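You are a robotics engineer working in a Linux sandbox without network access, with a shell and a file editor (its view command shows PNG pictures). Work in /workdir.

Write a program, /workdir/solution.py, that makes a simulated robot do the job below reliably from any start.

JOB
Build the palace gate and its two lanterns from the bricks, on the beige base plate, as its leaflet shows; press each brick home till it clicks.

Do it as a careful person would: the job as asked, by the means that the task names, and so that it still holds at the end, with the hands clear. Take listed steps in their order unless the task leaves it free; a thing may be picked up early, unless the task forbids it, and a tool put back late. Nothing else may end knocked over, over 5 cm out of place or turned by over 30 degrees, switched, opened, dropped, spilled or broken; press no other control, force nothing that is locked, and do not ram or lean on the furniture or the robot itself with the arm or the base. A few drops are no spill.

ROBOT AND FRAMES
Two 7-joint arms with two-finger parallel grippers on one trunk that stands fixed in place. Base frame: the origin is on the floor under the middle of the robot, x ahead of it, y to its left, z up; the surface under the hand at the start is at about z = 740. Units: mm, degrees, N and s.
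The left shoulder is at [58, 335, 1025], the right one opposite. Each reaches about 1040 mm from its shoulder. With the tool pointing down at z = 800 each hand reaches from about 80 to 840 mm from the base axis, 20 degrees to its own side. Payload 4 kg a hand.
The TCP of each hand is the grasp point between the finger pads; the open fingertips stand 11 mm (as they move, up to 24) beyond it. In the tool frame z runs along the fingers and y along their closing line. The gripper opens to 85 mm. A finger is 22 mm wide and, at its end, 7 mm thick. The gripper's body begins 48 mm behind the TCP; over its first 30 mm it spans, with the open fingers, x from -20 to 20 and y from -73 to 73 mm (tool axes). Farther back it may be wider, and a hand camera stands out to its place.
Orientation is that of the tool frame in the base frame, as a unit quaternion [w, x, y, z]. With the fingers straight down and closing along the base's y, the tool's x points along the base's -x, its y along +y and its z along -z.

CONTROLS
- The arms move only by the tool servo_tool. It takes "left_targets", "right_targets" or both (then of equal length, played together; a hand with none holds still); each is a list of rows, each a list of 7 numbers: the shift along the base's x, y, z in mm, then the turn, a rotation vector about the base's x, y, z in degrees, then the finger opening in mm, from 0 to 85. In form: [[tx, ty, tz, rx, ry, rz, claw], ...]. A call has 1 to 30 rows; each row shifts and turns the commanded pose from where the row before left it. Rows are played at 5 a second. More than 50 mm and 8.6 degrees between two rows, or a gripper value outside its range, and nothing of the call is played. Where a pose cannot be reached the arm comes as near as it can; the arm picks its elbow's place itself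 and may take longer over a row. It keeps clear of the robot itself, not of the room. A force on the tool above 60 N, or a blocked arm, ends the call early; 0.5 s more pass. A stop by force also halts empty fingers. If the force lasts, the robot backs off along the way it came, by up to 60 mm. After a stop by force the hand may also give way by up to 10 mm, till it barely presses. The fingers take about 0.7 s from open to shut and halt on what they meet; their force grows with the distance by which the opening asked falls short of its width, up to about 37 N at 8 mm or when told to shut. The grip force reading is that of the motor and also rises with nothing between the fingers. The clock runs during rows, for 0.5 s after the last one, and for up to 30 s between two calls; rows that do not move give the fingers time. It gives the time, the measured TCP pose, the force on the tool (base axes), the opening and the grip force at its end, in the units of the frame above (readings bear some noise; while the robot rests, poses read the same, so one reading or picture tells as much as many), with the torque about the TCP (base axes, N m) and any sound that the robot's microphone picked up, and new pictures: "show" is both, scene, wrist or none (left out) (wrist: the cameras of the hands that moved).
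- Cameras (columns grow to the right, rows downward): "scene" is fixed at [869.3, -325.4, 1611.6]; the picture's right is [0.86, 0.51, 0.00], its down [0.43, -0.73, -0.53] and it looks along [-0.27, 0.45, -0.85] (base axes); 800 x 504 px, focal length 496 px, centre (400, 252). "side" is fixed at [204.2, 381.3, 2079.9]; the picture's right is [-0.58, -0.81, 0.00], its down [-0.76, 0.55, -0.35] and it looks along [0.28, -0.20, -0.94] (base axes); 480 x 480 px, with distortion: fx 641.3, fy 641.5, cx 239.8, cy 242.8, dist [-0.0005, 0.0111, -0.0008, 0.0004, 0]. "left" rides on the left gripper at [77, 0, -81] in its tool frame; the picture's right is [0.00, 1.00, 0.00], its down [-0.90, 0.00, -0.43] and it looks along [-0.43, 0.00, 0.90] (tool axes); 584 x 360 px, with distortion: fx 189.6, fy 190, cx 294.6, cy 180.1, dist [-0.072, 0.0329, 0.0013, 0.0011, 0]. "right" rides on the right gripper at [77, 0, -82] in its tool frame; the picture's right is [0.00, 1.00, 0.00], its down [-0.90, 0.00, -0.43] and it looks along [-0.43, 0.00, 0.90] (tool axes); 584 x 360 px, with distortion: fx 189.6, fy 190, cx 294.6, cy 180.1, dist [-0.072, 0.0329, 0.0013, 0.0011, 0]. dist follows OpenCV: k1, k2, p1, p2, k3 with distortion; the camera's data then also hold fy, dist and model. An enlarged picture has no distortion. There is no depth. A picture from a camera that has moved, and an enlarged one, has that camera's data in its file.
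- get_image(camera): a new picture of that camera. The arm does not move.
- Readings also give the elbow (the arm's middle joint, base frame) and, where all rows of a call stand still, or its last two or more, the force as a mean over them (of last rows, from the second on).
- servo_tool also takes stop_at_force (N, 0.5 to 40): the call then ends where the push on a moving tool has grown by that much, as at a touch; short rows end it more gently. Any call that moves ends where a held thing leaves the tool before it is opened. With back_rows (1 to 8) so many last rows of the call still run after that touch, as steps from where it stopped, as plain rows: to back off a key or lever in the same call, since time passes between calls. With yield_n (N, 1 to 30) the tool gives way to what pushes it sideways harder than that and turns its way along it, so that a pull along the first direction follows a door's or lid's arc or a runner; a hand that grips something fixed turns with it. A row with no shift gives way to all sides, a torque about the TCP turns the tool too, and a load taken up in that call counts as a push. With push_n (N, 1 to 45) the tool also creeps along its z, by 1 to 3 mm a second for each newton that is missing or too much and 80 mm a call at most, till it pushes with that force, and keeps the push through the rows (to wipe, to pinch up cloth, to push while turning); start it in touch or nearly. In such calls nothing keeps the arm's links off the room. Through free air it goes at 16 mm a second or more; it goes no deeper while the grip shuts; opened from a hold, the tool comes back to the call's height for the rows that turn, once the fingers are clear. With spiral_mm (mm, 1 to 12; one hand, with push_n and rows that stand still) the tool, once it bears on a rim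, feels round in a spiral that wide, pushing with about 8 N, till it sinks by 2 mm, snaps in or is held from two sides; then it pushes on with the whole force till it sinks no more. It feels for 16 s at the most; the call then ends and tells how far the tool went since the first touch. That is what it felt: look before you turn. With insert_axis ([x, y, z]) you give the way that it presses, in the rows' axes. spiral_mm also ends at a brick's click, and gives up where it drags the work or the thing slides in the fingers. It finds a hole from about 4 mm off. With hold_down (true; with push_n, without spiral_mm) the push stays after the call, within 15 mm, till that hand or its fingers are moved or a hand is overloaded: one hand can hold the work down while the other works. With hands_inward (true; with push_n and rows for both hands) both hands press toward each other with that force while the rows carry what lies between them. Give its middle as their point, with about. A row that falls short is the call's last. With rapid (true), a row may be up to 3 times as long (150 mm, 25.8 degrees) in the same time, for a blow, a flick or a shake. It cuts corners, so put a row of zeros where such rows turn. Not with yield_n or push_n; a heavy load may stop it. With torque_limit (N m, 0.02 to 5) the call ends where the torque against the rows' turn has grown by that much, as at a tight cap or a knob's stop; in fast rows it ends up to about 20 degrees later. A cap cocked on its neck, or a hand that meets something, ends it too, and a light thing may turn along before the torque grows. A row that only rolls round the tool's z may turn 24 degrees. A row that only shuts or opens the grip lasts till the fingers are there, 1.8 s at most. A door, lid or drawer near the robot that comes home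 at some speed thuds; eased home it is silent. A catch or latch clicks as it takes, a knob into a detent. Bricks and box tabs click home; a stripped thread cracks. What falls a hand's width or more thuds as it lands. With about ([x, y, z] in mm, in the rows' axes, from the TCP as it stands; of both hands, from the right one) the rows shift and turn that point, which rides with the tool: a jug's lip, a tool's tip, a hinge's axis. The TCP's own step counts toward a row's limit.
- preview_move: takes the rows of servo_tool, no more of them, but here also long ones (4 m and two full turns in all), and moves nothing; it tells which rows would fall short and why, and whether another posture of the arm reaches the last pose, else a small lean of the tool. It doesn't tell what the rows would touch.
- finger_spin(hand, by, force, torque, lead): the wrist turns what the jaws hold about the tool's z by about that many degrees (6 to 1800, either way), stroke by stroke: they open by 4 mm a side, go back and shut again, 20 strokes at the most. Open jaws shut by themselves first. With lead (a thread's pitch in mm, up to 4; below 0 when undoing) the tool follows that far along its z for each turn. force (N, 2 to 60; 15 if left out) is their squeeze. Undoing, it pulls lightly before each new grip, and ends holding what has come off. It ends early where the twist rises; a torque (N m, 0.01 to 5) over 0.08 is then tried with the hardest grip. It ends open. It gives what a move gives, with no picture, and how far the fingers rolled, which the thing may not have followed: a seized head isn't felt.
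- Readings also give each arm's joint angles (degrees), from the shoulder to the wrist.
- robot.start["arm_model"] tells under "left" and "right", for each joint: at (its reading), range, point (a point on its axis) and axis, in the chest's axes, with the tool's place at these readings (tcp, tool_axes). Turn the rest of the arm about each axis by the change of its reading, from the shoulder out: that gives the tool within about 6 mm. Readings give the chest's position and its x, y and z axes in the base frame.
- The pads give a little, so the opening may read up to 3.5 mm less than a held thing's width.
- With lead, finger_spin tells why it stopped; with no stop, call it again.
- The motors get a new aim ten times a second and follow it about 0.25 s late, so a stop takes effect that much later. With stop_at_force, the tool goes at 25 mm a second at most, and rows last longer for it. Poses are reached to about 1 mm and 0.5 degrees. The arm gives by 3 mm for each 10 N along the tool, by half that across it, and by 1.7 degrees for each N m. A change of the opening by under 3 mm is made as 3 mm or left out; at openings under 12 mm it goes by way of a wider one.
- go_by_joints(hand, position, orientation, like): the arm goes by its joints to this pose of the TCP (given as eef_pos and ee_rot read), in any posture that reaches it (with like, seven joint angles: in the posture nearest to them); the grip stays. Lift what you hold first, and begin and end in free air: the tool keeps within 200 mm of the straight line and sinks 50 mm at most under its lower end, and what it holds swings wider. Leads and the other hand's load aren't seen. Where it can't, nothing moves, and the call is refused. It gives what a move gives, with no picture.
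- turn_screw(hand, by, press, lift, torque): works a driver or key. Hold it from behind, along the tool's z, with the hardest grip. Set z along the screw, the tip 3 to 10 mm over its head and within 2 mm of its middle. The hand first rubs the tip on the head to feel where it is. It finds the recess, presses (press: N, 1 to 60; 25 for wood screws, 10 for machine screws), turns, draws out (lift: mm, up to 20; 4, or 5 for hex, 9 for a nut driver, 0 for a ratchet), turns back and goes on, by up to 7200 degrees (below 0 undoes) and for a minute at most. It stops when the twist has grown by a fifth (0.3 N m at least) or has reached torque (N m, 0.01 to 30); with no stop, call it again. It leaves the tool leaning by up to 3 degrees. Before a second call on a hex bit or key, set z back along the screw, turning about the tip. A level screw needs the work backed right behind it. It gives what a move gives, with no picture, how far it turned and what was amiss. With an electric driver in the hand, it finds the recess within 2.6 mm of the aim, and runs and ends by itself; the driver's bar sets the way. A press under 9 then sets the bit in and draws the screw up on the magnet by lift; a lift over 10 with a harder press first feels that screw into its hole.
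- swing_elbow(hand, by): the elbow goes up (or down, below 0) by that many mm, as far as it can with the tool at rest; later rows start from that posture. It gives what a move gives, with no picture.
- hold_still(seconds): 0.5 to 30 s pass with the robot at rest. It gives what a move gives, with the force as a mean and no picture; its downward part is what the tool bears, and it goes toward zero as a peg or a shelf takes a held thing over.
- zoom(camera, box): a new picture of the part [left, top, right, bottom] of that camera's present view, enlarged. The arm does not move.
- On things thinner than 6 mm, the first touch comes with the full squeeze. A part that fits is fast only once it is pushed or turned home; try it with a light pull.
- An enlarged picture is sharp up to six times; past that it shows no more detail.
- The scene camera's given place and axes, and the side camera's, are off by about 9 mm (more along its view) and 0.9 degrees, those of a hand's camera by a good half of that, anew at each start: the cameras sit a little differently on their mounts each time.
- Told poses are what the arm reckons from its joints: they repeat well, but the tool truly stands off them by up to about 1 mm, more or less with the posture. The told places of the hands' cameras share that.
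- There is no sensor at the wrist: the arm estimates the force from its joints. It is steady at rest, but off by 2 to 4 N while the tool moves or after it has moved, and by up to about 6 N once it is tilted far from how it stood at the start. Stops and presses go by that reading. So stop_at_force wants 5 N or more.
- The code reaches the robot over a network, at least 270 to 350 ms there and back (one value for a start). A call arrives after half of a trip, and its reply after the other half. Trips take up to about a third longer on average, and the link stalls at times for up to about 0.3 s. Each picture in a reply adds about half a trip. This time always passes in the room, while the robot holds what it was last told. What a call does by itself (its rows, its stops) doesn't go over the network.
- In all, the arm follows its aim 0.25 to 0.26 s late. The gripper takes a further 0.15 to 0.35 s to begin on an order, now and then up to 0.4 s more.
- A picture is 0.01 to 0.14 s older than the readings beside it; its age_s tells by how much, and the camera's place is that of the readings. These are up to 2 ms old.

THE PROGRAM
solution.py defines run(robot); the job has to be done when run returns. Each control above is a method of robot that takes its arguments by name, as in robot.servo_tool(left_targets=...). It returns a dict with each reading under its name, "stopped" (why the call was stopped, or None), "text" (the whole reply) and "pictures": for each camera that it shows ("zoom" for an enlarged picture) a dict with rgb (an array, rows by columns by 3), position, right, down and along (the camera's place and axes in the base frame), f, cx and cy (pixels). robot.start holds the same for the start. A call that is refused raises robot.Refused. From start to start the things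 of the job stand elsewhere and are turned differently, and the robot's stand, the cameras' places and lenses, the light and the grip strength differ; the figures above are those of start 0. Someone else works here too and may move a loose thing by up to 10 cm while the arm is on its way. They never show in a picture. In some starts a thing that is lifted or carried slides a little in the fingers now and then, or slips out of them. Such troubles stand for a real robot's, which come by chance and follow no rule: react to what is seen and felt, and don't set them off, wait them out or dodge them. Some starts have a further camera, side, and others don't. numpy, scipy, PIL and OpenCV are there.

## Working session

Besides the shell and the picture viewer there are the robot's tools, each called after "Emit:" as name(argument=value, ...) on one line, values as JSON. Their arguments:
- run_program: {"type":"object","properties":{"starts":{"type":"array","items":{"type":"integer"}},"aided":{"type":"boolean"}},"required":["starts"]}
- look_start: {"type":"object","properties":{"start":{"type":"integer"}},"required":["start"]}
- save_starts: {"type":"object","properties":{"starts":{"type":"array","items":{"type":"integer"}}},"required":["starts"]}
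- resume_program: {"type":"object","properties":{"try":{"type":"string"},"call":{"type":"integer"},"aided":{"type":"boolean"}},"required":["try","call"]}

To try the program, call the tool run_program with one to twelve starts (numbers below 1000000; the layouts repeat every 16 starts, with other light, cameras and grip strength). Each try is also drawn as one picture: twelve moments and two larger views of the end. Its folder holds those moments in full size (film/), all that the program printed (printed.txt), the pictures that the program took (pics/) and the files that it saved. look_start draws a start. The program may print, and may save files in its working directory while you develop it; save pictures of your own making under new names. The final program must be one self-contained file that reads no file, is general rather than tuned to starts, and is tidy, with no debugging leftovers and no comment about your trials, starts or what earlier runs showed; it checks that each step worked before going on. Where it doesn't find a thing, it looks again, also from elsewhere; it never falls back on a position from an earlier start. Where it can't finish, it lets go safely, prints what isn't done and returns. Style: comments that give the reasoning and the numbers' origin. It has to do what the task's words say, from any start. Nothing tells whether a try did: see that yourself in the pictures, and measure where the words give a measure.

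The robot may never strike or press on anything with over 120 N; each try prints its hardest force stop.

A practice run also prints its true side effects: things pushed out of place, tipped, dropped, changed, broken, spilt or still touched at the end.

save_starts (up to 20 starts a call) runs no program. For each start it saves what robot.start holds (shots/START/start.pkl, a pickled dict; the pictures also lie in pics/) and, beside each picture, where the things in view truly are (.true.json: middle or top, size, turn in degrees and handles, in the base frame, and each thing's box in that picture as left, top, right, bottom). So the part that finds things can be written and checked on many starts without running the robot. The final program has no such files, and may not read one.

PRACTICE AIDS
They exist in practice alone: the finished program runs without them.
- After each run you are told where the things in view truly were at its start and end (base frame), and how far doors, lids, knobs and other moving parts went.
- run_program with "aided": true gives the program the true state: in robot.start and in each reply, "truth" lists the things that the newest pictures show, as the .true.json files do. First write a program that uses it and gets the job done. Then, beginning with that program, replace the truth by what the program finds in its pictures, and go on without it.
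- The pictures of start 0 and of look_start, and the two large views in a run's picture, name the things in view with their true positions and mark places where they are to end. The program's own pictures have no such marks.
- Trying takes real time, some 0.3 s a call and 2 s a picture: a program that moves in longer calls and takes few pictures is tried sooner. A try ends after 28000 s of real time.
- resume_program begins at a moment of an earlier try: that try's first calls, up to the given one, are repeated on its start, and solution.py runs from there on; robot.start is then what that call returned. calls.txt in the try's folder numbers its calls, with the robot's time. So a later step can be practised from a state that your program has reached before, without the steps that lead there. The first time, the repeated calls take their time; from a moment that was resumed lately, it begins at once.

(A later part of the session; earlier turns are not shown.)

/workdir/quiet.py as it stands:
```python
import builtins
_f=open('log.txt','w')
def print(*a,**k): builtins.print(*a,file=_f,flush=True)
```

Emit:
run_program(starts=[0,2,3,4,5,6,7,10,11,12,13,15], aided=true)

```text
start 0: the program ran to its end; ended at 77 s after 43 calls; force stops 0; side effects: none; picture: runs/010_start0/film.png
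truly, at the start (base frame, mm): beige base plate middle [576.0, 76.0, 745.0], turned 169.0 degrees; grey two-by-three brick middle [501.0, -57.0, 752.0], turned 68.0 degrees; grey two-by-three brick middle [749.0, 281.0, 752.0], turned 160.0 degrees; red two-by-two brick middle [428.0, -36.0, 752.0], turned -76.0 degrees; red two-by-two brick middle [604.0, -92.0, 752.0], turned -91.0 degrees; teal two-by-six brick middle [760.0, 439.0, 752.0], turned 83.0 degrees; black two-by-three sloped brick middle [768.0, 39.0, 752.0], turned -94.0 degrees; yellow two-by-two brick middle [662.0, -97.0, 752.0], turned -74.0 degrees; black two-by-three sloped brick middle [447.0, 40.0, 752.0], turned 78.0 degrees; red two-by-two brick middle [435.0, 297.0, 752.0], turned 77.0 degrees; red two-by-two brick middle [686.0, -240.0, 752.0], turned -106.0 degrees; teal two-by-four brick middle [513.0, 393.0, 752.0], turned -52.0 degrees; black two-by-three sloped brick middle [584.0, 410.0, 752.0], turned 98.0 degrees; black two-by-three sloped brick middle [678.0, 500.0, 752.0], turned 5.0 degrees; yellow round brick middle [643.0, -156.0, 752.0], turned -91.0 degrees; white round brick middle [517.0, 268.0, 752.0], turned 72.0 degrees
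truly, at the end (base frame, mm): beige base plate middle [576.0, 76.0, 745.0], turned 169.0 degrees; grey two-by-three brick middle [501.0, -57.0, 752.0], turned 68.0 degrees; grey two-by-three brick middle [749.0, 281.0, 752.0], turned 160.0 degrees; red two-by-two brick middle [428.0, -36.0, 752.0], turned -76.0 degrees; red two-by-two brick middle [604.0, -92.0, 752.0], turned -91.0 degrees; teal two-by-six brick middle [760.0, 439.0, 752.0], turned 83.0 degrees; black two-by-three sloped brick middle [768.0, 39.0, 752.0], turned -94.0 degrees; yellow two-by-two brick middle [662.0, -97.0, 752.0], turned -74.0 degrees; black two-by-three sloped brick middle [447.0, 40.0, 752.0], turned 78.0 degrees; red two-by-two brick middle [435.0, 297.0, 752.0], turned 77.0 degrees; red two-by-two brick middle [686.0, -240.0, 752.0], turned -106.0 degrees; teal two-by-four brick middle [513.0, 393.0, 752.0], turned -52.0 degrees; black two-by-three sloped brick middle [584.0, 410.0, 752.0], turned 98.0 degrees; black two-by-three sloped brick middle [678.0, 500.0, 752.0], turned 5.0 degrees; yellow round brick middle [643.0, -156.0, 752.0], turned -91.0 degrees; white round brick middle [517.0, 268.0, 752.0], turned 72.0 degrees

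start 2: the program ran to its end; ended at 79 s after 43 calls; force stops 0; side effects: none; picture: runs/010_start2/film.png
truly, at the start (base frame, mm): beige base plate middle [605.0, 16.0, 745.0], turned 79.0 degrees; grey two-by-three brick middle [461.0, -56.0, 752.0], turned 158.0 degrees; grey two-by-three brick middle [438.0, 336.0, 752.0], turned 41.0 degrees; red two-by-two brick middle [546.0, -145.0, 752.0], turned -108.0 degrees; red two-by-two brick middle [651.0, -116.0, 752.0], turned -127.0 degrees; teal two-by-six brick middle [751.0, 252.0, 752.0], turned 96.0 degrees; black two-by-three sloped brick middle [499.0, -311.0, 752.0], turned -138.0 degrees; yellow two-by-two brick middle [667.0, -252.0, 752.0], turned -116.0 degrees; black two-by-three sloped brick middle [449.0, 87.0, 752.0], turned 150.0 degrees; red two-by-two brick middle [456.0, 237.0, 752.0], turned 95.0 degrees; red two-by-two brick middle [438.0, -156.0, 752.0], turned -67.0 degrees; teal two-by-four brick middle [561.0, 262.0, 752.0], turned -124.0 degrees; black two-by-three sloped brick middle [525.0, 181.0, 752.0], turned -30.0 degrees; black two-by-three sloped brick middle [708.0, 156.0, 752.0], turned 43.0 degrees; yellow round brick middle [773.0, -82.0, 752.0], turned 1.0 degrees; white round brick middle [736.0, 410.0, 752.0], turned -65.0 degrees
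truly, at the end (base frame, mm): beige base plate middle [605.0, 16.0, 745.0], turned 79.0 degrees; grey two-by-three brick middle [461.0, -56.0, 752.0], turned 158.0 degrees; grey two-by-three brick middle [438.0, 336.0, 752.0], turned 41.0 degrees; red two-by-two brick middle [546.0, -145.0, 752.0], turned -108.0 degrees; red two-by-two brick middle [651.0, -116.0, 752.0], turned -127.0 degrees; teal two-by-six brick middle [751.0, 252.0, 752.0], turned 96.0 degrees; black two-by-three sloped brick middle [499.0, -311.0, 752.0], turned -138.0 degrees; yellow two-by-two brick middle [667.0, -252.0, 752.0], turned -116.0 degrees; black two-by-three sloped brick middle [449.0, 87.0, 752.0], turned 150.0 degrees; red two-by-two brick middle [456.0, 237.0, 752.0], turned 95.0 degrees; red two-by-two brick middle [438.0, -156.0, 752.0], turned -67.0 degrees; teal two-by-four brick middle [561.0, 262.0, 752.0], turned -124.0 degrees; black two-by-three sloped brick middle [525.0, 181.0, 752.0], turned -30.0 degrees; black two-by-three sloped brick middle [708.0, 156.0, 752.0], turned 43.0 degrees; yellow round brick middle [773.0, -82.0, 752.0], turned 1.0 degrees; white round brick middle [736.0, 410.0, 752.0], turned -65.0 degrees

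start 3: the program ran to its end; ended at 75 s after 43 calls; force stops 0; side effects: none; picture: runs/010_start3/film.png
truly, at the start (base frame, mm): beige base plate middle [527.0, 78.0, 745.0], turned 103.0 degrees; grey two-by-three brick middle [479.0, -53.0, 752.0], turned 176.0 degrees; grey two-by-three brick middle [782.0, 397.0, 752.0], turned -129.0 degrees; red two-by-two brick middle [412.0, -73.0, 752.0], turned -85.0 degrees; red two-by-two brick middle [557.0, -138.0, 752.0], turned -96.0 degrees; teal two-by-six brick middle [521.0, 416.0, 752.0], turned 74.0 degrees; black two-by-three sloped brick middle [659.0, -78.0, 752.0], turned -178.0 degrees; yellow two-by-two brick middle [461.0, -160.0, 752.0], turned -110.0 degrees; black two-by-three sloped brick middle [444.0, 356.0, 752.0], turned 98.0 degrees; red two-by-two brick middle [389.0, 255.0, 752.0], turned 72.0 degrees; red two-by-two brick middle [590.0, -200.0, 752.0], turned -89.0 degrees; teal two-by-four brick middle [466.0, 280.0, 752.0], turned -77.0 degrees; black two-by-three sloped brick middle [400.0, 162.0, 752.0], turned -64.0 degrees; black two-by-three sloped brick middle [677.0, 298.0, 752.0], turned -93.0 degrees; yellow round brick middle [667.0, 75.0, 752.0], turned -96.0 degrees; white round brick middle [317.0, 352.0, 752.0], turned -30.0 degrees
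truly, at the end (base frame, mm): beige base plate middle [527.0, 78.0, 745.0], turned 103.0 degrees; grey two-by-three brick middle [479.0, -53.0, 752.0], turned 176.0 degrees; grey two-by-three brick middle [782.0, 397.0, 752.0], turned -129.0 degrees; red two-by-two brick middle [412.0, -73.0, 752.0], turned -85.0 degrees; red two-by-two brick middle [557.0, -138.0, 752.0], turned -96.0 degrees; teal two-by-six brick middle [521.0, 416.0, 752.0], turned 74.0 degrees; black two-by-three sloped brick middle [659.0, -78.0, 752.0], turned -178.0 degrees; yellow two-by-two brick middle [461.0, -160.0, 752.0], turned -110.0 degrees; black two-by-three sloped brick middle [444.0, 356.0, 752.0], turned 98.0 degrees; red two-by-two brick middle [389.0, 255.0, 752.0], turned 72.0 degrees; red two-by-two brick middle [590.0, -200.0, 752.0], turned -89.0 degrees; teal two-by-four brick middle [466.0, 280.0, 752.0], turned -77.0 degrees; black two-by-three sloped brick middle [400.0, 162.0, 752.0], turned -64.0 degrees; black two-by-three sloped brick middle [677.0, 298.0, 752.0], turned -93.0 degrees; yellow round brick middle [667.0, 75.0, 752.0], turned -96.0 degrees; white round brick middle [317.0, 352.0, 752.0], turned -30.0 degrees

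start 4: the program ran to its end; ended at 78 s after 43 calls; force stops 0; side effects: none; picture: runs/010_start4/film.png
truly, at the start (base frame, mm): beige base plate middle [660.0, 67.0, 745.0], turned 3.0 degrees; grey two-by-three brick middle [715.0, -81.0, 752.0], turned 161.0 degrees; grey two-by-three brick middle [495.0, 145.0, 752.0], turned -30.0 degrees; red two-by-two brick middle [436.0, -139.0, 752.0], turned -108.0 degrees; red two-by-two brick middle [538.0, -182.0, 752.0], turned -62.0 degrees; teal two-by-six brick middle [634.0, 421.0, 752.0], turned 87.0 degrees; black two-by-three sloped brick middle [478.0, -13.0, 752.0], turned 113.0 degrees; yellow two-by-two brick middle [527.0, -120.0, 752.0], turned -87.0 degrees; black two-by-three sloped brick middle [454.0, 333.0, 752.0], turned -47.0 degrees; red two-by-two brick middle [504.0, 238.0, 752.0], turned 102.0 degrees; red two-by-two brick middle [612.0, -315.0, 752.0], turned -117.0 degrees; teal two-by-four brick middle [561.0, 257.0, 752.0], turned -83.0 degrees; black two-by-three sloped brick middle [437.0, 231.0, 752.0], turned 147.0 degrees; black two-by-three sloped brick middle [747.0, 307.0, 752.0], turned 76.0 degrees; yellow round brick middle [448.0, -293.0, 752.0], turned -9.0 degrees; white round brick middle [521.0, 328.0, 752.0], turned -55.0 degrees
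truly, at the end (base frame, mm): beige base plate middle [660.0, 67.0, 745.0], turned 3.0 degrees; grey two-by-three brick middle [715.0, -81.0, 752.0], turned 161.0 degrees; grey two-by-three brick middle [495.0, 145.0, 752.0], turned -30.0 degrees; red two-by-two brick middle [436.0, -139.0, 752.0], turned -108.0 degrees; red two-by-two brick middle [538.0, -182.0, 752.0], turned -62.0 degrees; teal two-by-six brick middle [634.0, 421.0, 752.0], turned 87.0 degrees; black two-by-three sloped brick middle [478.0, -13.0, 752.0], turned 113.0 degrees; yellow two-by-two brick middle [527.0, -120.0, 752.0], turned -87.0 degrees; black two-by-three sloped brick middle [454.0, 333.0, 752.0], turned -47.0 degrees; red two-by-two brick middle [504.0, 238.0, 752.0], turned 102.0 degrees; red two-by-two brick middle [612.0, -315.0, 752.0], turned -117.0 degrees; teal two-by-four brick middle [561.0, 257.0, 752.0], turned -83.0 degrees; black two-by-three sloped brick middle [437.0, 231.0, 752.0], turned 147.0 degrees; black two-by-three sloped brick middle [747.0, 307.0, 752.0], turned 76.0 degrees; yellow round brick middle [448.0, -293.0, 752.0], turned -9.0 degrees; white round brick middle [521.0, 328.0, 752.0], turned -55.0 degrees

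start 5: the program ran to its end; ended at 73 s after 43 calls; force stops 0; side effects: none; picture: runs/010_start5/film.png
truly, at the start (base frame, mm): beige base plate middle [636.0, 105.0, 745.0], turned 71.0 degrees; grey two-by-three brick middle [430.0, -135.0, 752.0], turned -120.0 degrees; grey two-by-three brick middle [560.0, 369.0, 752.0], turned -141.0 degrees; red two-by-two brick middle [591.0, -36.0, 752.0], turned -113.0 degrees; red two-by-two brick middle [672.0, -50.0, 752.0], turned -86.0 degrees; teal two-by-six brick middle [696.0, 446.0, 752.0], turned 108.0 degrees; black two-by-three sloped brick middle [508.0, -54.0, 752.0], turned -105.0 degrees; yellow two-by-two brick middle [699.0, -158.0, 752.0], turned -53.0 degrees; black two-by-three sloped brick middle [436.0, 319.0, 752.0], turned 3.0 degrees; red two-by-two brick middle [487.0, 257.0, 752.0], turned 69.0 degrees; red two-by-two brick middle [497.0, -118.0, 752.0], turned -107.0 degrees; teal two-by-four brick middle [627.0, 365.0, 752.0], turned -88.0 degrees; black two-by-three sloped brick middle [791.0, 90.0, 752.0], turned -155.0 degrees; black two-by-three sloped brick middle [769.0, 421.0, 752.0], turned -8.0 degrees; yellow round brick middle [506.0, 13.0, 752.0], turned 129.0 degrees; white round brick middle [738.0, 272.0, 752.0], turned -44.0 degrees
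truly, at the end (base frame, mm): beige base plate middle [636.0, 105.0, 745.0], turned 71.0 degrees; grey two-by-three brick middle [430.0, -135.0, 752.0], turned -120.0 degrees; grey two-by-three brick middle [560.0, 369.0, 752.0], turned -141.0 degrees; red two-by-two brick middle [591.0, -36.0, 752.0], turned -113.0 degrees; red two-by-two brick middle [672.0, -50.0, 752.0], turned -86.0 degrees; teal two-by-six brick middle [696.0, 446.0, 752.0], turned 108.0 degrees; black two-by-three sloped brick middle [508.0, -54.0, 752.0], turned -105.0 degrees; yellow two-by-two brick middle [699.0, -158.0, 752.0], turned -53.0 degrees; black two-by-three sloped brick middle [436.0, 319.0, 752.0], turned 3.0 degrees; red two-by-two brick middle [487.0, 257.0, 752.0], turned 69.0 degrees; red two-by-two brick middle [497.0, -118.0, 752.0], turned -107.0 degrees; teal two-by-four brick middle [627.0, 365.0, 752.0], turned -88.0 degrees; black two-by-three sloped brick middle [791.0, 90.0, 752.0], turned -155.0 degrees; black two-by-three sloped brick middle [769.0, 421.0, 752.0], turned -8.0 degrees; yellow round brick middle [506.0, 13.0, 752.0], turned 129.0 degrees; white round brick middle [738.0, 272.0, 752.0], turned -44.0 degrees

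start 6: the program ran to its end; ended at 80 s after 43 calls; force stops 0; side effects: none; picture: runs/010_start6/film.png
truly, at the start (base frame, mm): beige base plate middle [542.0, 28.0, 745.0], turned 139.0 degrees; grey two-by-three brick middle [690.0, -337.0, 752.0], turned 62.0 degrees; grey two-by-three brick middle [788.0, 144.0, 752.0], turned -48.0 degrees; red two-by-two brick middle [520.0, -188.0, 752.0], turned -78.0 degrees; red two-by-two brick middle [610.0, -171.0, 752.0], turned -100.0 degrees; teal two-by-six brick middle [586.0, 413.0, 752.0], turned 110.0 degrees; black two-by-three sloped brick middle [428.0, -261.0, 752.0], turned -57.0 degrees; yellow two-by-two brick middle [663.0, -110.0, 752.0], turned -125.0 degrees; black two-by-three sloped brick middle [433.0, 414.0, 752.0], turned 44.0 degrees; red two-by-two brick middle [443.0, 177.0, 752.0], turned 100.0 degrees; red two-by-two brick middle [608.0, -291.0, 752.0], turned -91.0 degrees; teal two-by-four brick middle [668.0, 353.0, 752.0], turned -96.0 degrees; black two-by-three sloped brick middle [720.0, 87.0, 752.0], turned -95.0 degrees; black two-by-three sloped brick middle [567.0, 221.0, 752.0], turned -118.0 degrees; yellow round brick middle [497.0, -325.0, 752.0], turned -37.0 degrees; white round brick middle [800.0, 331.0, 752.0], turned 30.0 degrees
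truly, at the end (base frame, mm): beige base plate middle [542.0, 28.0, 745.0], turned 139.0 degrees; grey two-by-three brick middle [690.0, -337.0, 752.0], turned 62.0 degrees; grey two-by-three brick middle [788.0, 144.0, 752.0], turned -48.0 degrees; red two-by-two brick middle [520.0, -188.0, 752.0], turned -78.0 degrees; red two-by-two brick middle [610.0, -171.0, 752.0], turned -100.0 degrees; teal two-by-six brick middle [586.0, 413.0, 752.0], turned 110.0 degrees; black two-by-three sloped brick middle [428.0, -261.0, 752.0], turned -57.0 degrees; yellow two-by-two brick middle [663.0, -110.0, 752.0], turned -125.0 degrees; black two-by-three sloped brick middle [433.0, 414.0, 752.0], turned 44.0 degrees; red two-by-two brick middle [443.0, 177.0, 752.0], turned 100.0 degrees; red two-by-two brick middle [608.0, -291.0, 752.0], turned -91.0 degrees; teal two-by-four brick middle [668.0, 353.0, 752.0], turned -96.0 degrees; black two-by-three sloped brick middle [720.0, 87.0, 752.0], turned -95.0 degrees; black two-by-three sloped brick middle [567.0, 221.0, 752.0], turned -118.0 degrees; yellow round brick middle [497.0, -325.0, 752.0], turned -37.0 degrees; white round brick middle [800.0, 331.0, 752.0], turned 30.0 degrees

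start 7: the program ran to its end; ended at 77 s after 43 calls; force stops 0; side effects: none; picture: runs/010_start7/film.png
truly, at the start (base frame, mm): beige base plate middle [661.0, -18.0, 745.0], turned 11.0 degrees; grey two-by-three brick middle [497.0, 78.0, 752.0], turned -161.0 degrees; grey two-by-three brick middle [474.0, 341.0, 752.0], turned 122.0 degrees; red two-by-two brick middle [563.0, -167.0, 752.0], turned -112.0 degrees; red two-by-two brick middle [534.0, -94.0, 752.0], turned -91.0 degrees; teal two-by-six brick middle [770.0, 289.0, 752.0], turned 81.0 degrees; black two-by-three sloped brick middle [439.0, -28.0, 752.0], turned 83.0 degrees; yellow two-by-two brick middle [648.0, -135.0, 752.0], turned -55.0 degrees; black two-by-three sloped brick middle [594.0, 442.0, 752.0], turned -83.0 degrees; red two-by-two brick middle [460.0, 266.0, 752.0], turned 86.0 degrees; red two-by-two brick middle [429.0, -232.0, 752.0], turned -72.0 degrees; teal two-by-four brick middle [624.0, 311.0, 752.0], turned -66.0 degrees; black two-by-three sloped brick middle [702.0, 171.0, 752.0], turned 22.0 degrees; black two-by-three sloped brick middle [435.0, 164.0, 752.0], turned 153.0 degrees; yellow round brick middle [551.0, 149.0, 752.0], turned -25.0 degrees; white round brick middle [528.0, 214.0, 752.0], turned 4.0 degrees
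truly, at the end (base frame, mm): beige base plate middle [661.0, -18.0, 745.0], turned 11.0 degrees; grey two-by-three brick middle [497.0, 78.0, 752.0], turned -161.0 degrees; grey two-by-three brick middle [474.0, 341.0, 752.0], turned 122.0 degrees; red two-by-two brick middle [563.0, -167.0, 752.0], turned -112.0 degrees; red two-by-two brick middle [534.0, -94.0, 752.0], turned -91.0 degrees; teal two-by-six brick middle [770.0, 289.0, 752.0], turned 81.0 degrees; black two-by-three sloped brick middle [439.0, -28.0, 752.0], turned 83.0 degrees; yellow two-by-two brick middle [648.0, -135.0, 752.0], turned -55.0 degrees; black two-by-three sloped brick middle [594.0, 442.0, 752.0], turned -83.0 degrees; red two-by-two brick middle [460.0, 266.0, 752.0], turned 86.0 degrees; red two-by-two brick middle [429.0, -232.0, 752.0], turned -72.0 degrees; teal two-by-four brick middle [624.0, 311.0, 752.0], turned -66.0 degrees; black two-by-three sloped brick middle [702.0, 171.0, 752.0], turned 22.0 degrees; black two-by-three sloped brick middle [435.0, 164.0, 752.0], turned 153.0 degrees; yellow round brick middle [551.0, 149.0, 752.0], turned -25.0 degrees; white round brick middle [528.0, 214.0, 752.0], turned 4.0 degrees

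start 10: the program ran to its end; ended at 77 s after 43 calls; force stops 0; side effects: none; picture: runs/010_start10/film.png
truly, at the start (base frame, mm): beige base plate middle [588.0, -9.0, 745.0], turned -59.0 degrees; grey two-by-three brick middle [505.0, -388.0, 752.0], turned -154.0 degrees; grey two-by-three brick middle [516.0, 144.0, 752.0], turned 95.0 degrees; red two-by-two brick middle [357.0, -103.0, 752.0], turned -72.0 degrees; red two-by-two brick middle [568.0, -186.0, 752.0], turned -93.0 degrees; teal two-by-six brick middle [556.0, 414.0, 752.0], turned 110.0 degrees; black two-by-three sloped brick middle [427.0, -108.0, 752.0], turned 25.0 degrees; yellow two-by-two brick middle [514.0, -290.0, 752.0], turned -105.0 degrees; black two-by-three sloped brick middle [386.0, -17.0, 752.0], turned 119.0 degrees; red two-by-two brick middle [371.0, 273.0, 752.0], turned 97.0 degrees; red two-by-two brick middle [396.0, -296.0, 752.0], turned -102.0 degrees; teal two-by-four brick middle [459.0, 254.0, 752.0], turned -106.0 degrees; black two-by-three sloped brick middle [382.0, 340.0, 752.0], turned -172.0 degrees; black two-by-three sloped brick middle [643.0, 324.0, 752.0], turned -82.0 degrees; yellow round brick middle [636.0, -151.0, 752.0], turned 112.0 degrees; white round brick middle [378.0, 177.0, 752.0], turned 164.0 degrees
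truly, at the end (base frame, mm): beige base plate middle [588.0, -9.0, 745.0], turned -59.0 degrees; grey two-by-three brick middle [505.0, -388.0, 752.0], turned -154.0 degrees; grey two-by-three brick middle [516.0, 144.0, 752.0], turned 95.0 degrees; red two-by-two brick middle [357.0, -103.0, 752.0], turned -72.0 degrees; red two-by-two brick middle [568.0, -186.0, 752.0], turned -93.0 degrees; teal two-by-six brick middle [556.0, 414.0, 752.0], turned 110.0 degrees; black two-by-three sloped brick middle [427.0, -108.0, 752.0], turned 25.0 degrees; yellow two-by-two brick middle [514.0, -290.0, 752.0], turned -105.0 degrees; black two-by-three sloped brick middle [386.0, -17.0, 752.0], turned 119.0 degrees; red two-by-two brick middle [371.0, 273.0, 752.0], turned 97.0 degrees; red two-by-two brick middle [396.0, -296.0, 752.0], turned -102.0 degrees; teal two-by-four brick middle [459.0, 254.0, 752.0], turned -106.0 degrees; black two-by-three sloped brick middle [382.0, 340.0, 752.0], turned -172.0 degrees; black two-by-three sloped brick middle [643.0, 324.0, 752.0], turned -82.0 degrees; yellow round brick middle [636.0, -151.0, 752.0], turned 112.0 degrees; white round brick middle [378.0, 177.0, 752.0], turned 164.0 degrees

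start 11: the program ran to its end; ended at 77 s after 43 calls; force stops 0; side effects: none; picture: runs/010_start11/film.png
truly, at the start (base frame, mm): beige base plate middle [639.0, -78.0, 745.0], turned -90.0 degrees; grey two-by-three brick middle [435.0, 84.0, 752.0], turned 85.0 degrees; grey two-by-three brick middle [752.0, 483.0, 752.0], turned -64.0 degrees; red two-by-two brick middle [486.0, 4.0, 752.0], turned -93.0 degrees; red two-by-two brick middle [509.0, -111.0, 752.0], turned -77.0 degrees; teal two-by-six brick middle [677.0, 388.0, 752.0], turned 79.0 degrees; black two-by-three sloped brick middle [358.0, -55.0, 752.0], turned 138.0 degrees; yellow two-by-two brick middle [586.0, -200.0, 752.0], turned -76.0 degrees; black two-by-three sloped brick middle [708.0, 282.0, 752.0], turned 130.0 degrees; red two-by-two brick middle [357.0, 329.0, 752.0], turned 75.0 degrees; red two-by-two brick middle [400.0, -119.0, 752.0], turned -104.0 degrees; teal two-by-four brick middle [473.0, 404.0, 752.0], turned -106.0 degrees; black two-by-three sloped brick middle [352.0, 118.0, 752.0], turned 121.0 degrees; black two-by-three sloped brick middle [419.0, 157.0, 752.0], turned 93.0 degrees; yellow round brick middle [326.0, -131.0, 752.0], turned 129.0 degrees; white round brick middle [595.0, 401.0, 752.0], turned 51.0 degrees
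truly, at the end (base frame, mm): beige base plate middle [639.0, -78.0, 745.0], turned -90.0 degrees; grey two-by-three brick middle [435.0, 84.0, 752.0], turned 85.0 degrees; grey two-by-three brick middle [752.0, 483.0, 752.0], turned -64.0 degrees; red two-by-two brick middle [486.0, 4.0, 752.0], turned -93.0 degrees; red two-by-two brick middle [509.0, -111.0, 752.0], turned -77.0 degrees; teal two-by-six brick middle [677.0, 388.0, 752.0], turned 79.0 degrees; black two-by-three sloped brick middle [358.0, -55.0, 752.0], turned 138.0 degrees; yellow two-by-two brick middle [586.0, -200.0, 752.0], turned -76.0 degrees; black two-by-three sloped brick middle [708.0, 282.0, 752.0], turned 130.0 degrees; red two-by-two brick middle [357.0, 329.0, 752.0], turned 75.0 degrees; red two-by-two brick middle [400.0, -119.0, 752.0], turned -104.0 degrees; teal two-by-four brick middle [473.0, 404.0, 752.0], turned -106.0 degrees; black two-by-three sloped brick middle [352.0, 118.0, 752.0], turned 121.0 degrees; black two-by-three sloped brick middle [419.0, 157.0, 752.0], turned 93.0 degrees; yellow round brick middle [326.0, -131.0, 752.0], turned 129.0 degrees; white round brick middle [595.0, 401.0, 752.0], turned 51.0 degrees

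start 12: the program ran to its end; ended at 76 s after 43 calls; force stops 0; side effects: none; picture: runs/010_start12/film.png
truly, at the start (base frame, mm): beige base plate middle [674.0, 26.0, 745.0], turned -95.0 degrees; grey two-by-three brick middle [549.0, 118.0, 752.0], turned -115.0 degrees; grey two-by-three brick middle [806.0, 390.0, 752.0], turned -94.0 degrees; red two-by-two brick middle [473.0, -188.0, 752.0], turned -76.0 degrees; red two-by-two brick middle [483.0, -122.0, 752.0], turned -111.0 degrees; teal two-by-six brick middle [639.0, 400.0, 752.0], turned 102.0 degrees; black two-by-three sloped brick middle [670.0, -241.0, 752.0], turned -98.0 degrees; yellow two-by-two brick middle [562.0, -146.0, 752.0], turned -102.0 degrees; black two-by-three sloped brick middle [521.0, 46.0, 752.0], turned -10.0 degrees; red two-by-two brick middle [467.0, 289.0, 752.0], turned 61.0 degrees; red two-by-two brick middle [566.0, -309.0, 752.0], turned -120.0 degrees; teal two-by-four brick middle [566.0, 309.0, 752.0], turned -88.0 degrees; black two-by-three sloped brick middle [469.0, -57.0, 752.0], turned 164.0 degrees; black two-by-three sloped brick middle [420.0, 102.0, 752.0], turned 95.0 degrees; yellow round brick middle [504.0, -281.0, 752.0], turned -55.0 degrees; white round brick middle [588.0, 223.0, 752.0], turned -98.0 degrees
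truly, at the end (base frame, mm): beige base plate middle [674.0, 26.0, 745.0], turned -95.0 degrees; grey two-by-three brick middle [549.0, 118.0, 752.0], turned -115.0 degrees; grey two-by-three brick middle [806.0, 390.0, 752.0], turned -94.0 degrees; red two-by-two brick middle [473.0, -188.0, 752.0], turned -76.0 degrees; red two-by-two brick middle [483.0, -122.0, 752.0], turned -111.0 degrees; teal two-by-six brick middle [639.0, 400.0, 752.0], turned 102.0 degrees; black two-by-three sloped brick middle [670.0, -241.0, 752.0], turned -98.0 degrees; yellow two-by-two brick middle [562.0, -146.0, 752.0], turned -102.0 degrees; black two-by-three sloped brick middle [521.0, 46.0, 752.0], turned -10.0 degrees; red two-by-two brick middle [467.0, 289.0, 752.0], turned 61.0 degrees; red two-by-two brick middle [566.0, -309.0, 752.0], turned -120.0 degrees; teal two-by-four brick middle [566.0, 309.0, 752.0], turned -88.0 degrees; black two-by-three sloped brick middle [469.0, -57.0, 752.0], turned 164.0 degrees; black two-by-three sloped brick middle [420.0, 102.0, 752.0], turned 95.0 degrees; yellow round brick middle [504.0, -281.0, 752.0], turned -55.0 degrees; white round brick middle [588.0, 223.0, 752.0], turned -98.0 degrees

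start 13: the program ran to its end; ended at 76 s after 43 calls; force stops 0; side effects: none; picture: runs/010_start13/film.png
truly, at the start (base frame, mm): beige base plate middle [559.0, 64.0, 745.0], turned -62.0 degrees; grey two-by-three brick middle [506.0, -148.0, 752.0], turned -70.0 degrees; grey two-by-three brick middle [786.0, 403.0, 752.0], turned -58.0 degrees; red two-by-two brick middle [422.0, -90.0, 752.0], turned -105.0 degrees; red two-by-two brick middle [544.0, -87.0, 752.0], turned -79.0 degrees; teal two-by-six brick middle [644.0, 456.0, 752.0], turned 87.0 degrees; black two-by-three sloped brick middle [736.0, -80.0, 752.0], turned 124.0 degrees; yellow two-by-two brick middle [654.0, -97.0, 752.0], turned -76.0 degrees; black two-by-three sloped brick middle [702.0, 206.0, 752.0], turned 97.0 degrees; red two-by-two brick middle [494.0, 307.0, 752.0], turned 98.0 degrees; red two-by-two brick middle [639.0, -153.0, 752.0], turned -107.0 degrees; teal two-by-four brick middle [464.0, 391.0, 752.0], turned -112.0 degrees; black two-by-three sloped brick middle [388.0, 182.0, 752.0], turned 17.0 degrees; black two-by-three sloped brick middle [443.0, 248.0, 752.0], turned -18.0 degrees; yellow round brick middle [717.0, 73.0, 752.0], turned 114.0 degrees; white round brick middle [516.0, 215.0, 752.0], turned -119.0 degrees
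truly, at the end (base frame, mm): beige base plate middle [559.0, 64.0, 745.0], turned -62.0 degrees; grey two-by-three brick middle [506.0, -148.0, 752.0], turned -70.0 degrees; grey two-by-three brick middle [786.0, 403.0, 752.0], turned -58.0 degrees; red two-by-two brick middle [422.0, -90.0, 752.0], turned -105.0 degrees; red two-by-two brick middle [544.0, -87.0, 752.0], turned -79.0 degrees; teal two-by-six brick middle [644.0, 456.0, 752.0], turned 87.0 degrees; black two-by-three sloped brick middle [736.0, -80.0, 752.0], turned 124.0 degrees; yellow two-by-two brick middle [654.0, -97.0, 752.0], turned -76.0 degrees; black two-by-three sloped brick middle [702.0, 206.0, 752.0], turned 97.0 degrees; red two-by-two brick middle [494.0, 307.0, 752.0], turned 98.0 degrees; red two-by-two brick middle [639.0, -153.0, 752.0], turned -107.0 degrees; teal two-by-four brick middle [464.0, 391.0, 752.0], turned -112.0 degrees; black two-by-three sloped brick middle [388.0, 182.0, 752.0], turned 17.0 degrees; black two-by-three sloped brick middle [443.0, 248.0, 752.0], turned -18.0 degrees; yellow round brick middle [717.0, 73.0, 752.0], turned 114.0 degrees; white round brick middle [516.0, 215.0, 752.0], turned -119.0 degrees

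start 15: the program ran to its end; ended at 75 s after 43 calls; force stops 0; side effects: none; picture: runs/010_start15/film.png
truly, at the start (base frame, mm): beige base plate middle [547.0, 4.0, 745.0], turned -138.0 degrees; grey two-by-three brick middle [554.0, -376.0, 752.0], turned -59.0 degrees; grey two-by-three brick middle [627.0, 313.0, 752.0], turned 88.0 degrees; red two-by-two brick middle [476.0, -147.0, 752.0], turned -94.0 degrees; red two-by-two brick middle [568.0, -157.0, 752.0], turned -75.0 degrees; teal two-by-six brick middle [623.0, 417.0, 752.0], turned 67.0 degrees; black two-by-three sloped brick middle [760.0, 10.0, 752.0], turned 150.0 degrees; yellow two-by-two brick middle [613.0, -211.0, 752.0], turned -89.0 degrees; black two-by-three sloped brick middle [712.0, 374.0, 752.0], turned 129.0 degrees; red two-by-two brick middle [636.0, 179.0, 752.0], turned 64.0 degrees; red two-by-two brick middle [605.0, -290.0, 752.0], turned -77.0 degrees; teal two-by-four brick middle [550.0, 291.0, 752.0], turned -85.0 degrees; black two-by-three sloped brick middle [766.0, 121.0, 752.0], turned 60.0 degrees; black two-by-three sloped brick middle [496.0, 162.0, 752.0], turned 115.0 degrees; yellow round brick middle [464.0, -296.0, 752.0], turned -110.0 degrees; white round brick middle [509.0, 394.0, 752.0], turned -69.0 degrees
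truly, at the end (base frame, mm): beige base plate middle [547.0, 4.0, 745.0], turned -138.0 degrees; grey two-by-three brick middle [554.0, -376.0, 752.0], turned -59.0 degrees; grey two-by-three brick middle [627.0, 313.0, 752.0], turned 88.0 degrees; red two-by-two brick middle [476.0, -147.0, 752.0], turned -94.0 degrees; red two-by-two brick middle [568.0, -157.0, 752.0], turned -75.0 degrees; teal two-by-six brick middle [623.0, 417.0, 752.0], turned 67.0 degrees; black two-by-three sloped brick middle [760.0, 10.0, 752.0], turned 150.0 degrees; yellow two-by-two brick middle [613.0, -211.0, 752.0], turned -89.0 degrees; black two-by-three sloped brick middle [712.0, 374.0, 752.0], turned 129.0 degrees; red two-by-two brick middle [636.0, 179.0, 752.0], turned 64.0 degrees; red two-by-two brick middle [605.0, -290.0, 752.0], turned -77.0 degrees; teal two-by-four brick middle [550.0, 291.0, 752.0], turned -85.0 degrees; black two-by-three sloped brick middle [766.0, 121.0, 752.0], turned 60.0 degrees; black two-by-three sloped brick middle [496.0, 162.0, 752.0], turned 115.0 degrees; yellow round brick middle [464.0, -296.0, 752.0], turned -110.0 degrees; white round brick middle [509.0, 394.0, 752.0], turned -69.0 degrees
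```

```bash
cd /workdir; grep -H ^wall runs/010*/log.txt | awk '{printf "%s %d; ", $1, $2%10000}' | sed 's#runs/010_##g; s#/log.txt:wall##g'; df -h . | tail -1; du -sh runs
```

```text
start0 9092; start0 9199; start10 9127; start10 9239; start11 9159; start11 9272; start12 9165; start12 9275; start13 9123; start13 9232; start15 9127; start15 9242; start2 9091; start2 9199; start3 9125; start3 9243; start4 9094; start4 9207; start5 9164; start5 9267; start6 9161; start6 9272; start7 9091; start7 9196; /dev/vda        252G  2.1G   80G   3% /
575M	runs
```

```bash
cd /workdir
mkdir -p data; for s in 1 8 9 14; do cp runs/009_start$s/log.pkl data/s$s.pkl; done; for s in 0 2 3 4 5 6 7 10 11 12 13 15; do cp runs/010_start$s/log.pkl data/s$s.pkl; done
cat > t.py <<'EOF'
import pickle,numpy as np,cv2,sys
def ortho(pics,z=740,res=1.0):
    X,Y=np.meshgrid(np.arange(1000,240,-res),np.arange(640,-560,-res),indexing='ij')
    P=np.stack([X,Y,np.full_like(X,z)],-1).astype('f')
    out=np.zeros(X.shape+(3,),np.uint8); best=np.full(X.shape,-1e9)
    for p in pics:
        q=P-p['position']; d=q@p['along']; u=p['cx']+p['f']*(q@p['right'])/d; v=p['cy']+p['f']*(q@p['down'])/d
        h,w=p['rgb'].shape[:2]
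        ok=(u>1)&(u<w-2)&(v>1)&(v<h-2)&(d>0)
        s=np.where(ok,-np.abs(q[...,1]-30*np.sign(p['along'][1]))+0.01*np.minimum(np.minimum(u,w-u),np.minimum(v,h-v)),-1e9)
        im=cv2.remap(p['rgb'],u.astype('f'),v.astype('f'),cv2.INTER_LINEAR)
        m=s>best; out[m]=im[m]; best=np.maximum(best,s)
    return out
ims=[]
for s in map(int,sys.argv[1:]):
    L=pickle.load(open(f'data/s{s}.pkl','rb'))
    ims.append(ortho([e['pic'] for e in L if e['tag'].startswith('survey')],res=1.4)[:,:,::-1])
cv2.imwrite('v/t.png',np.vstack([np.hstack(ims[i:i+2]) for i in range(0,len(ims),2)]))
EOF
python3 t.py 1 8 9 14
```

```text
(no output)
```

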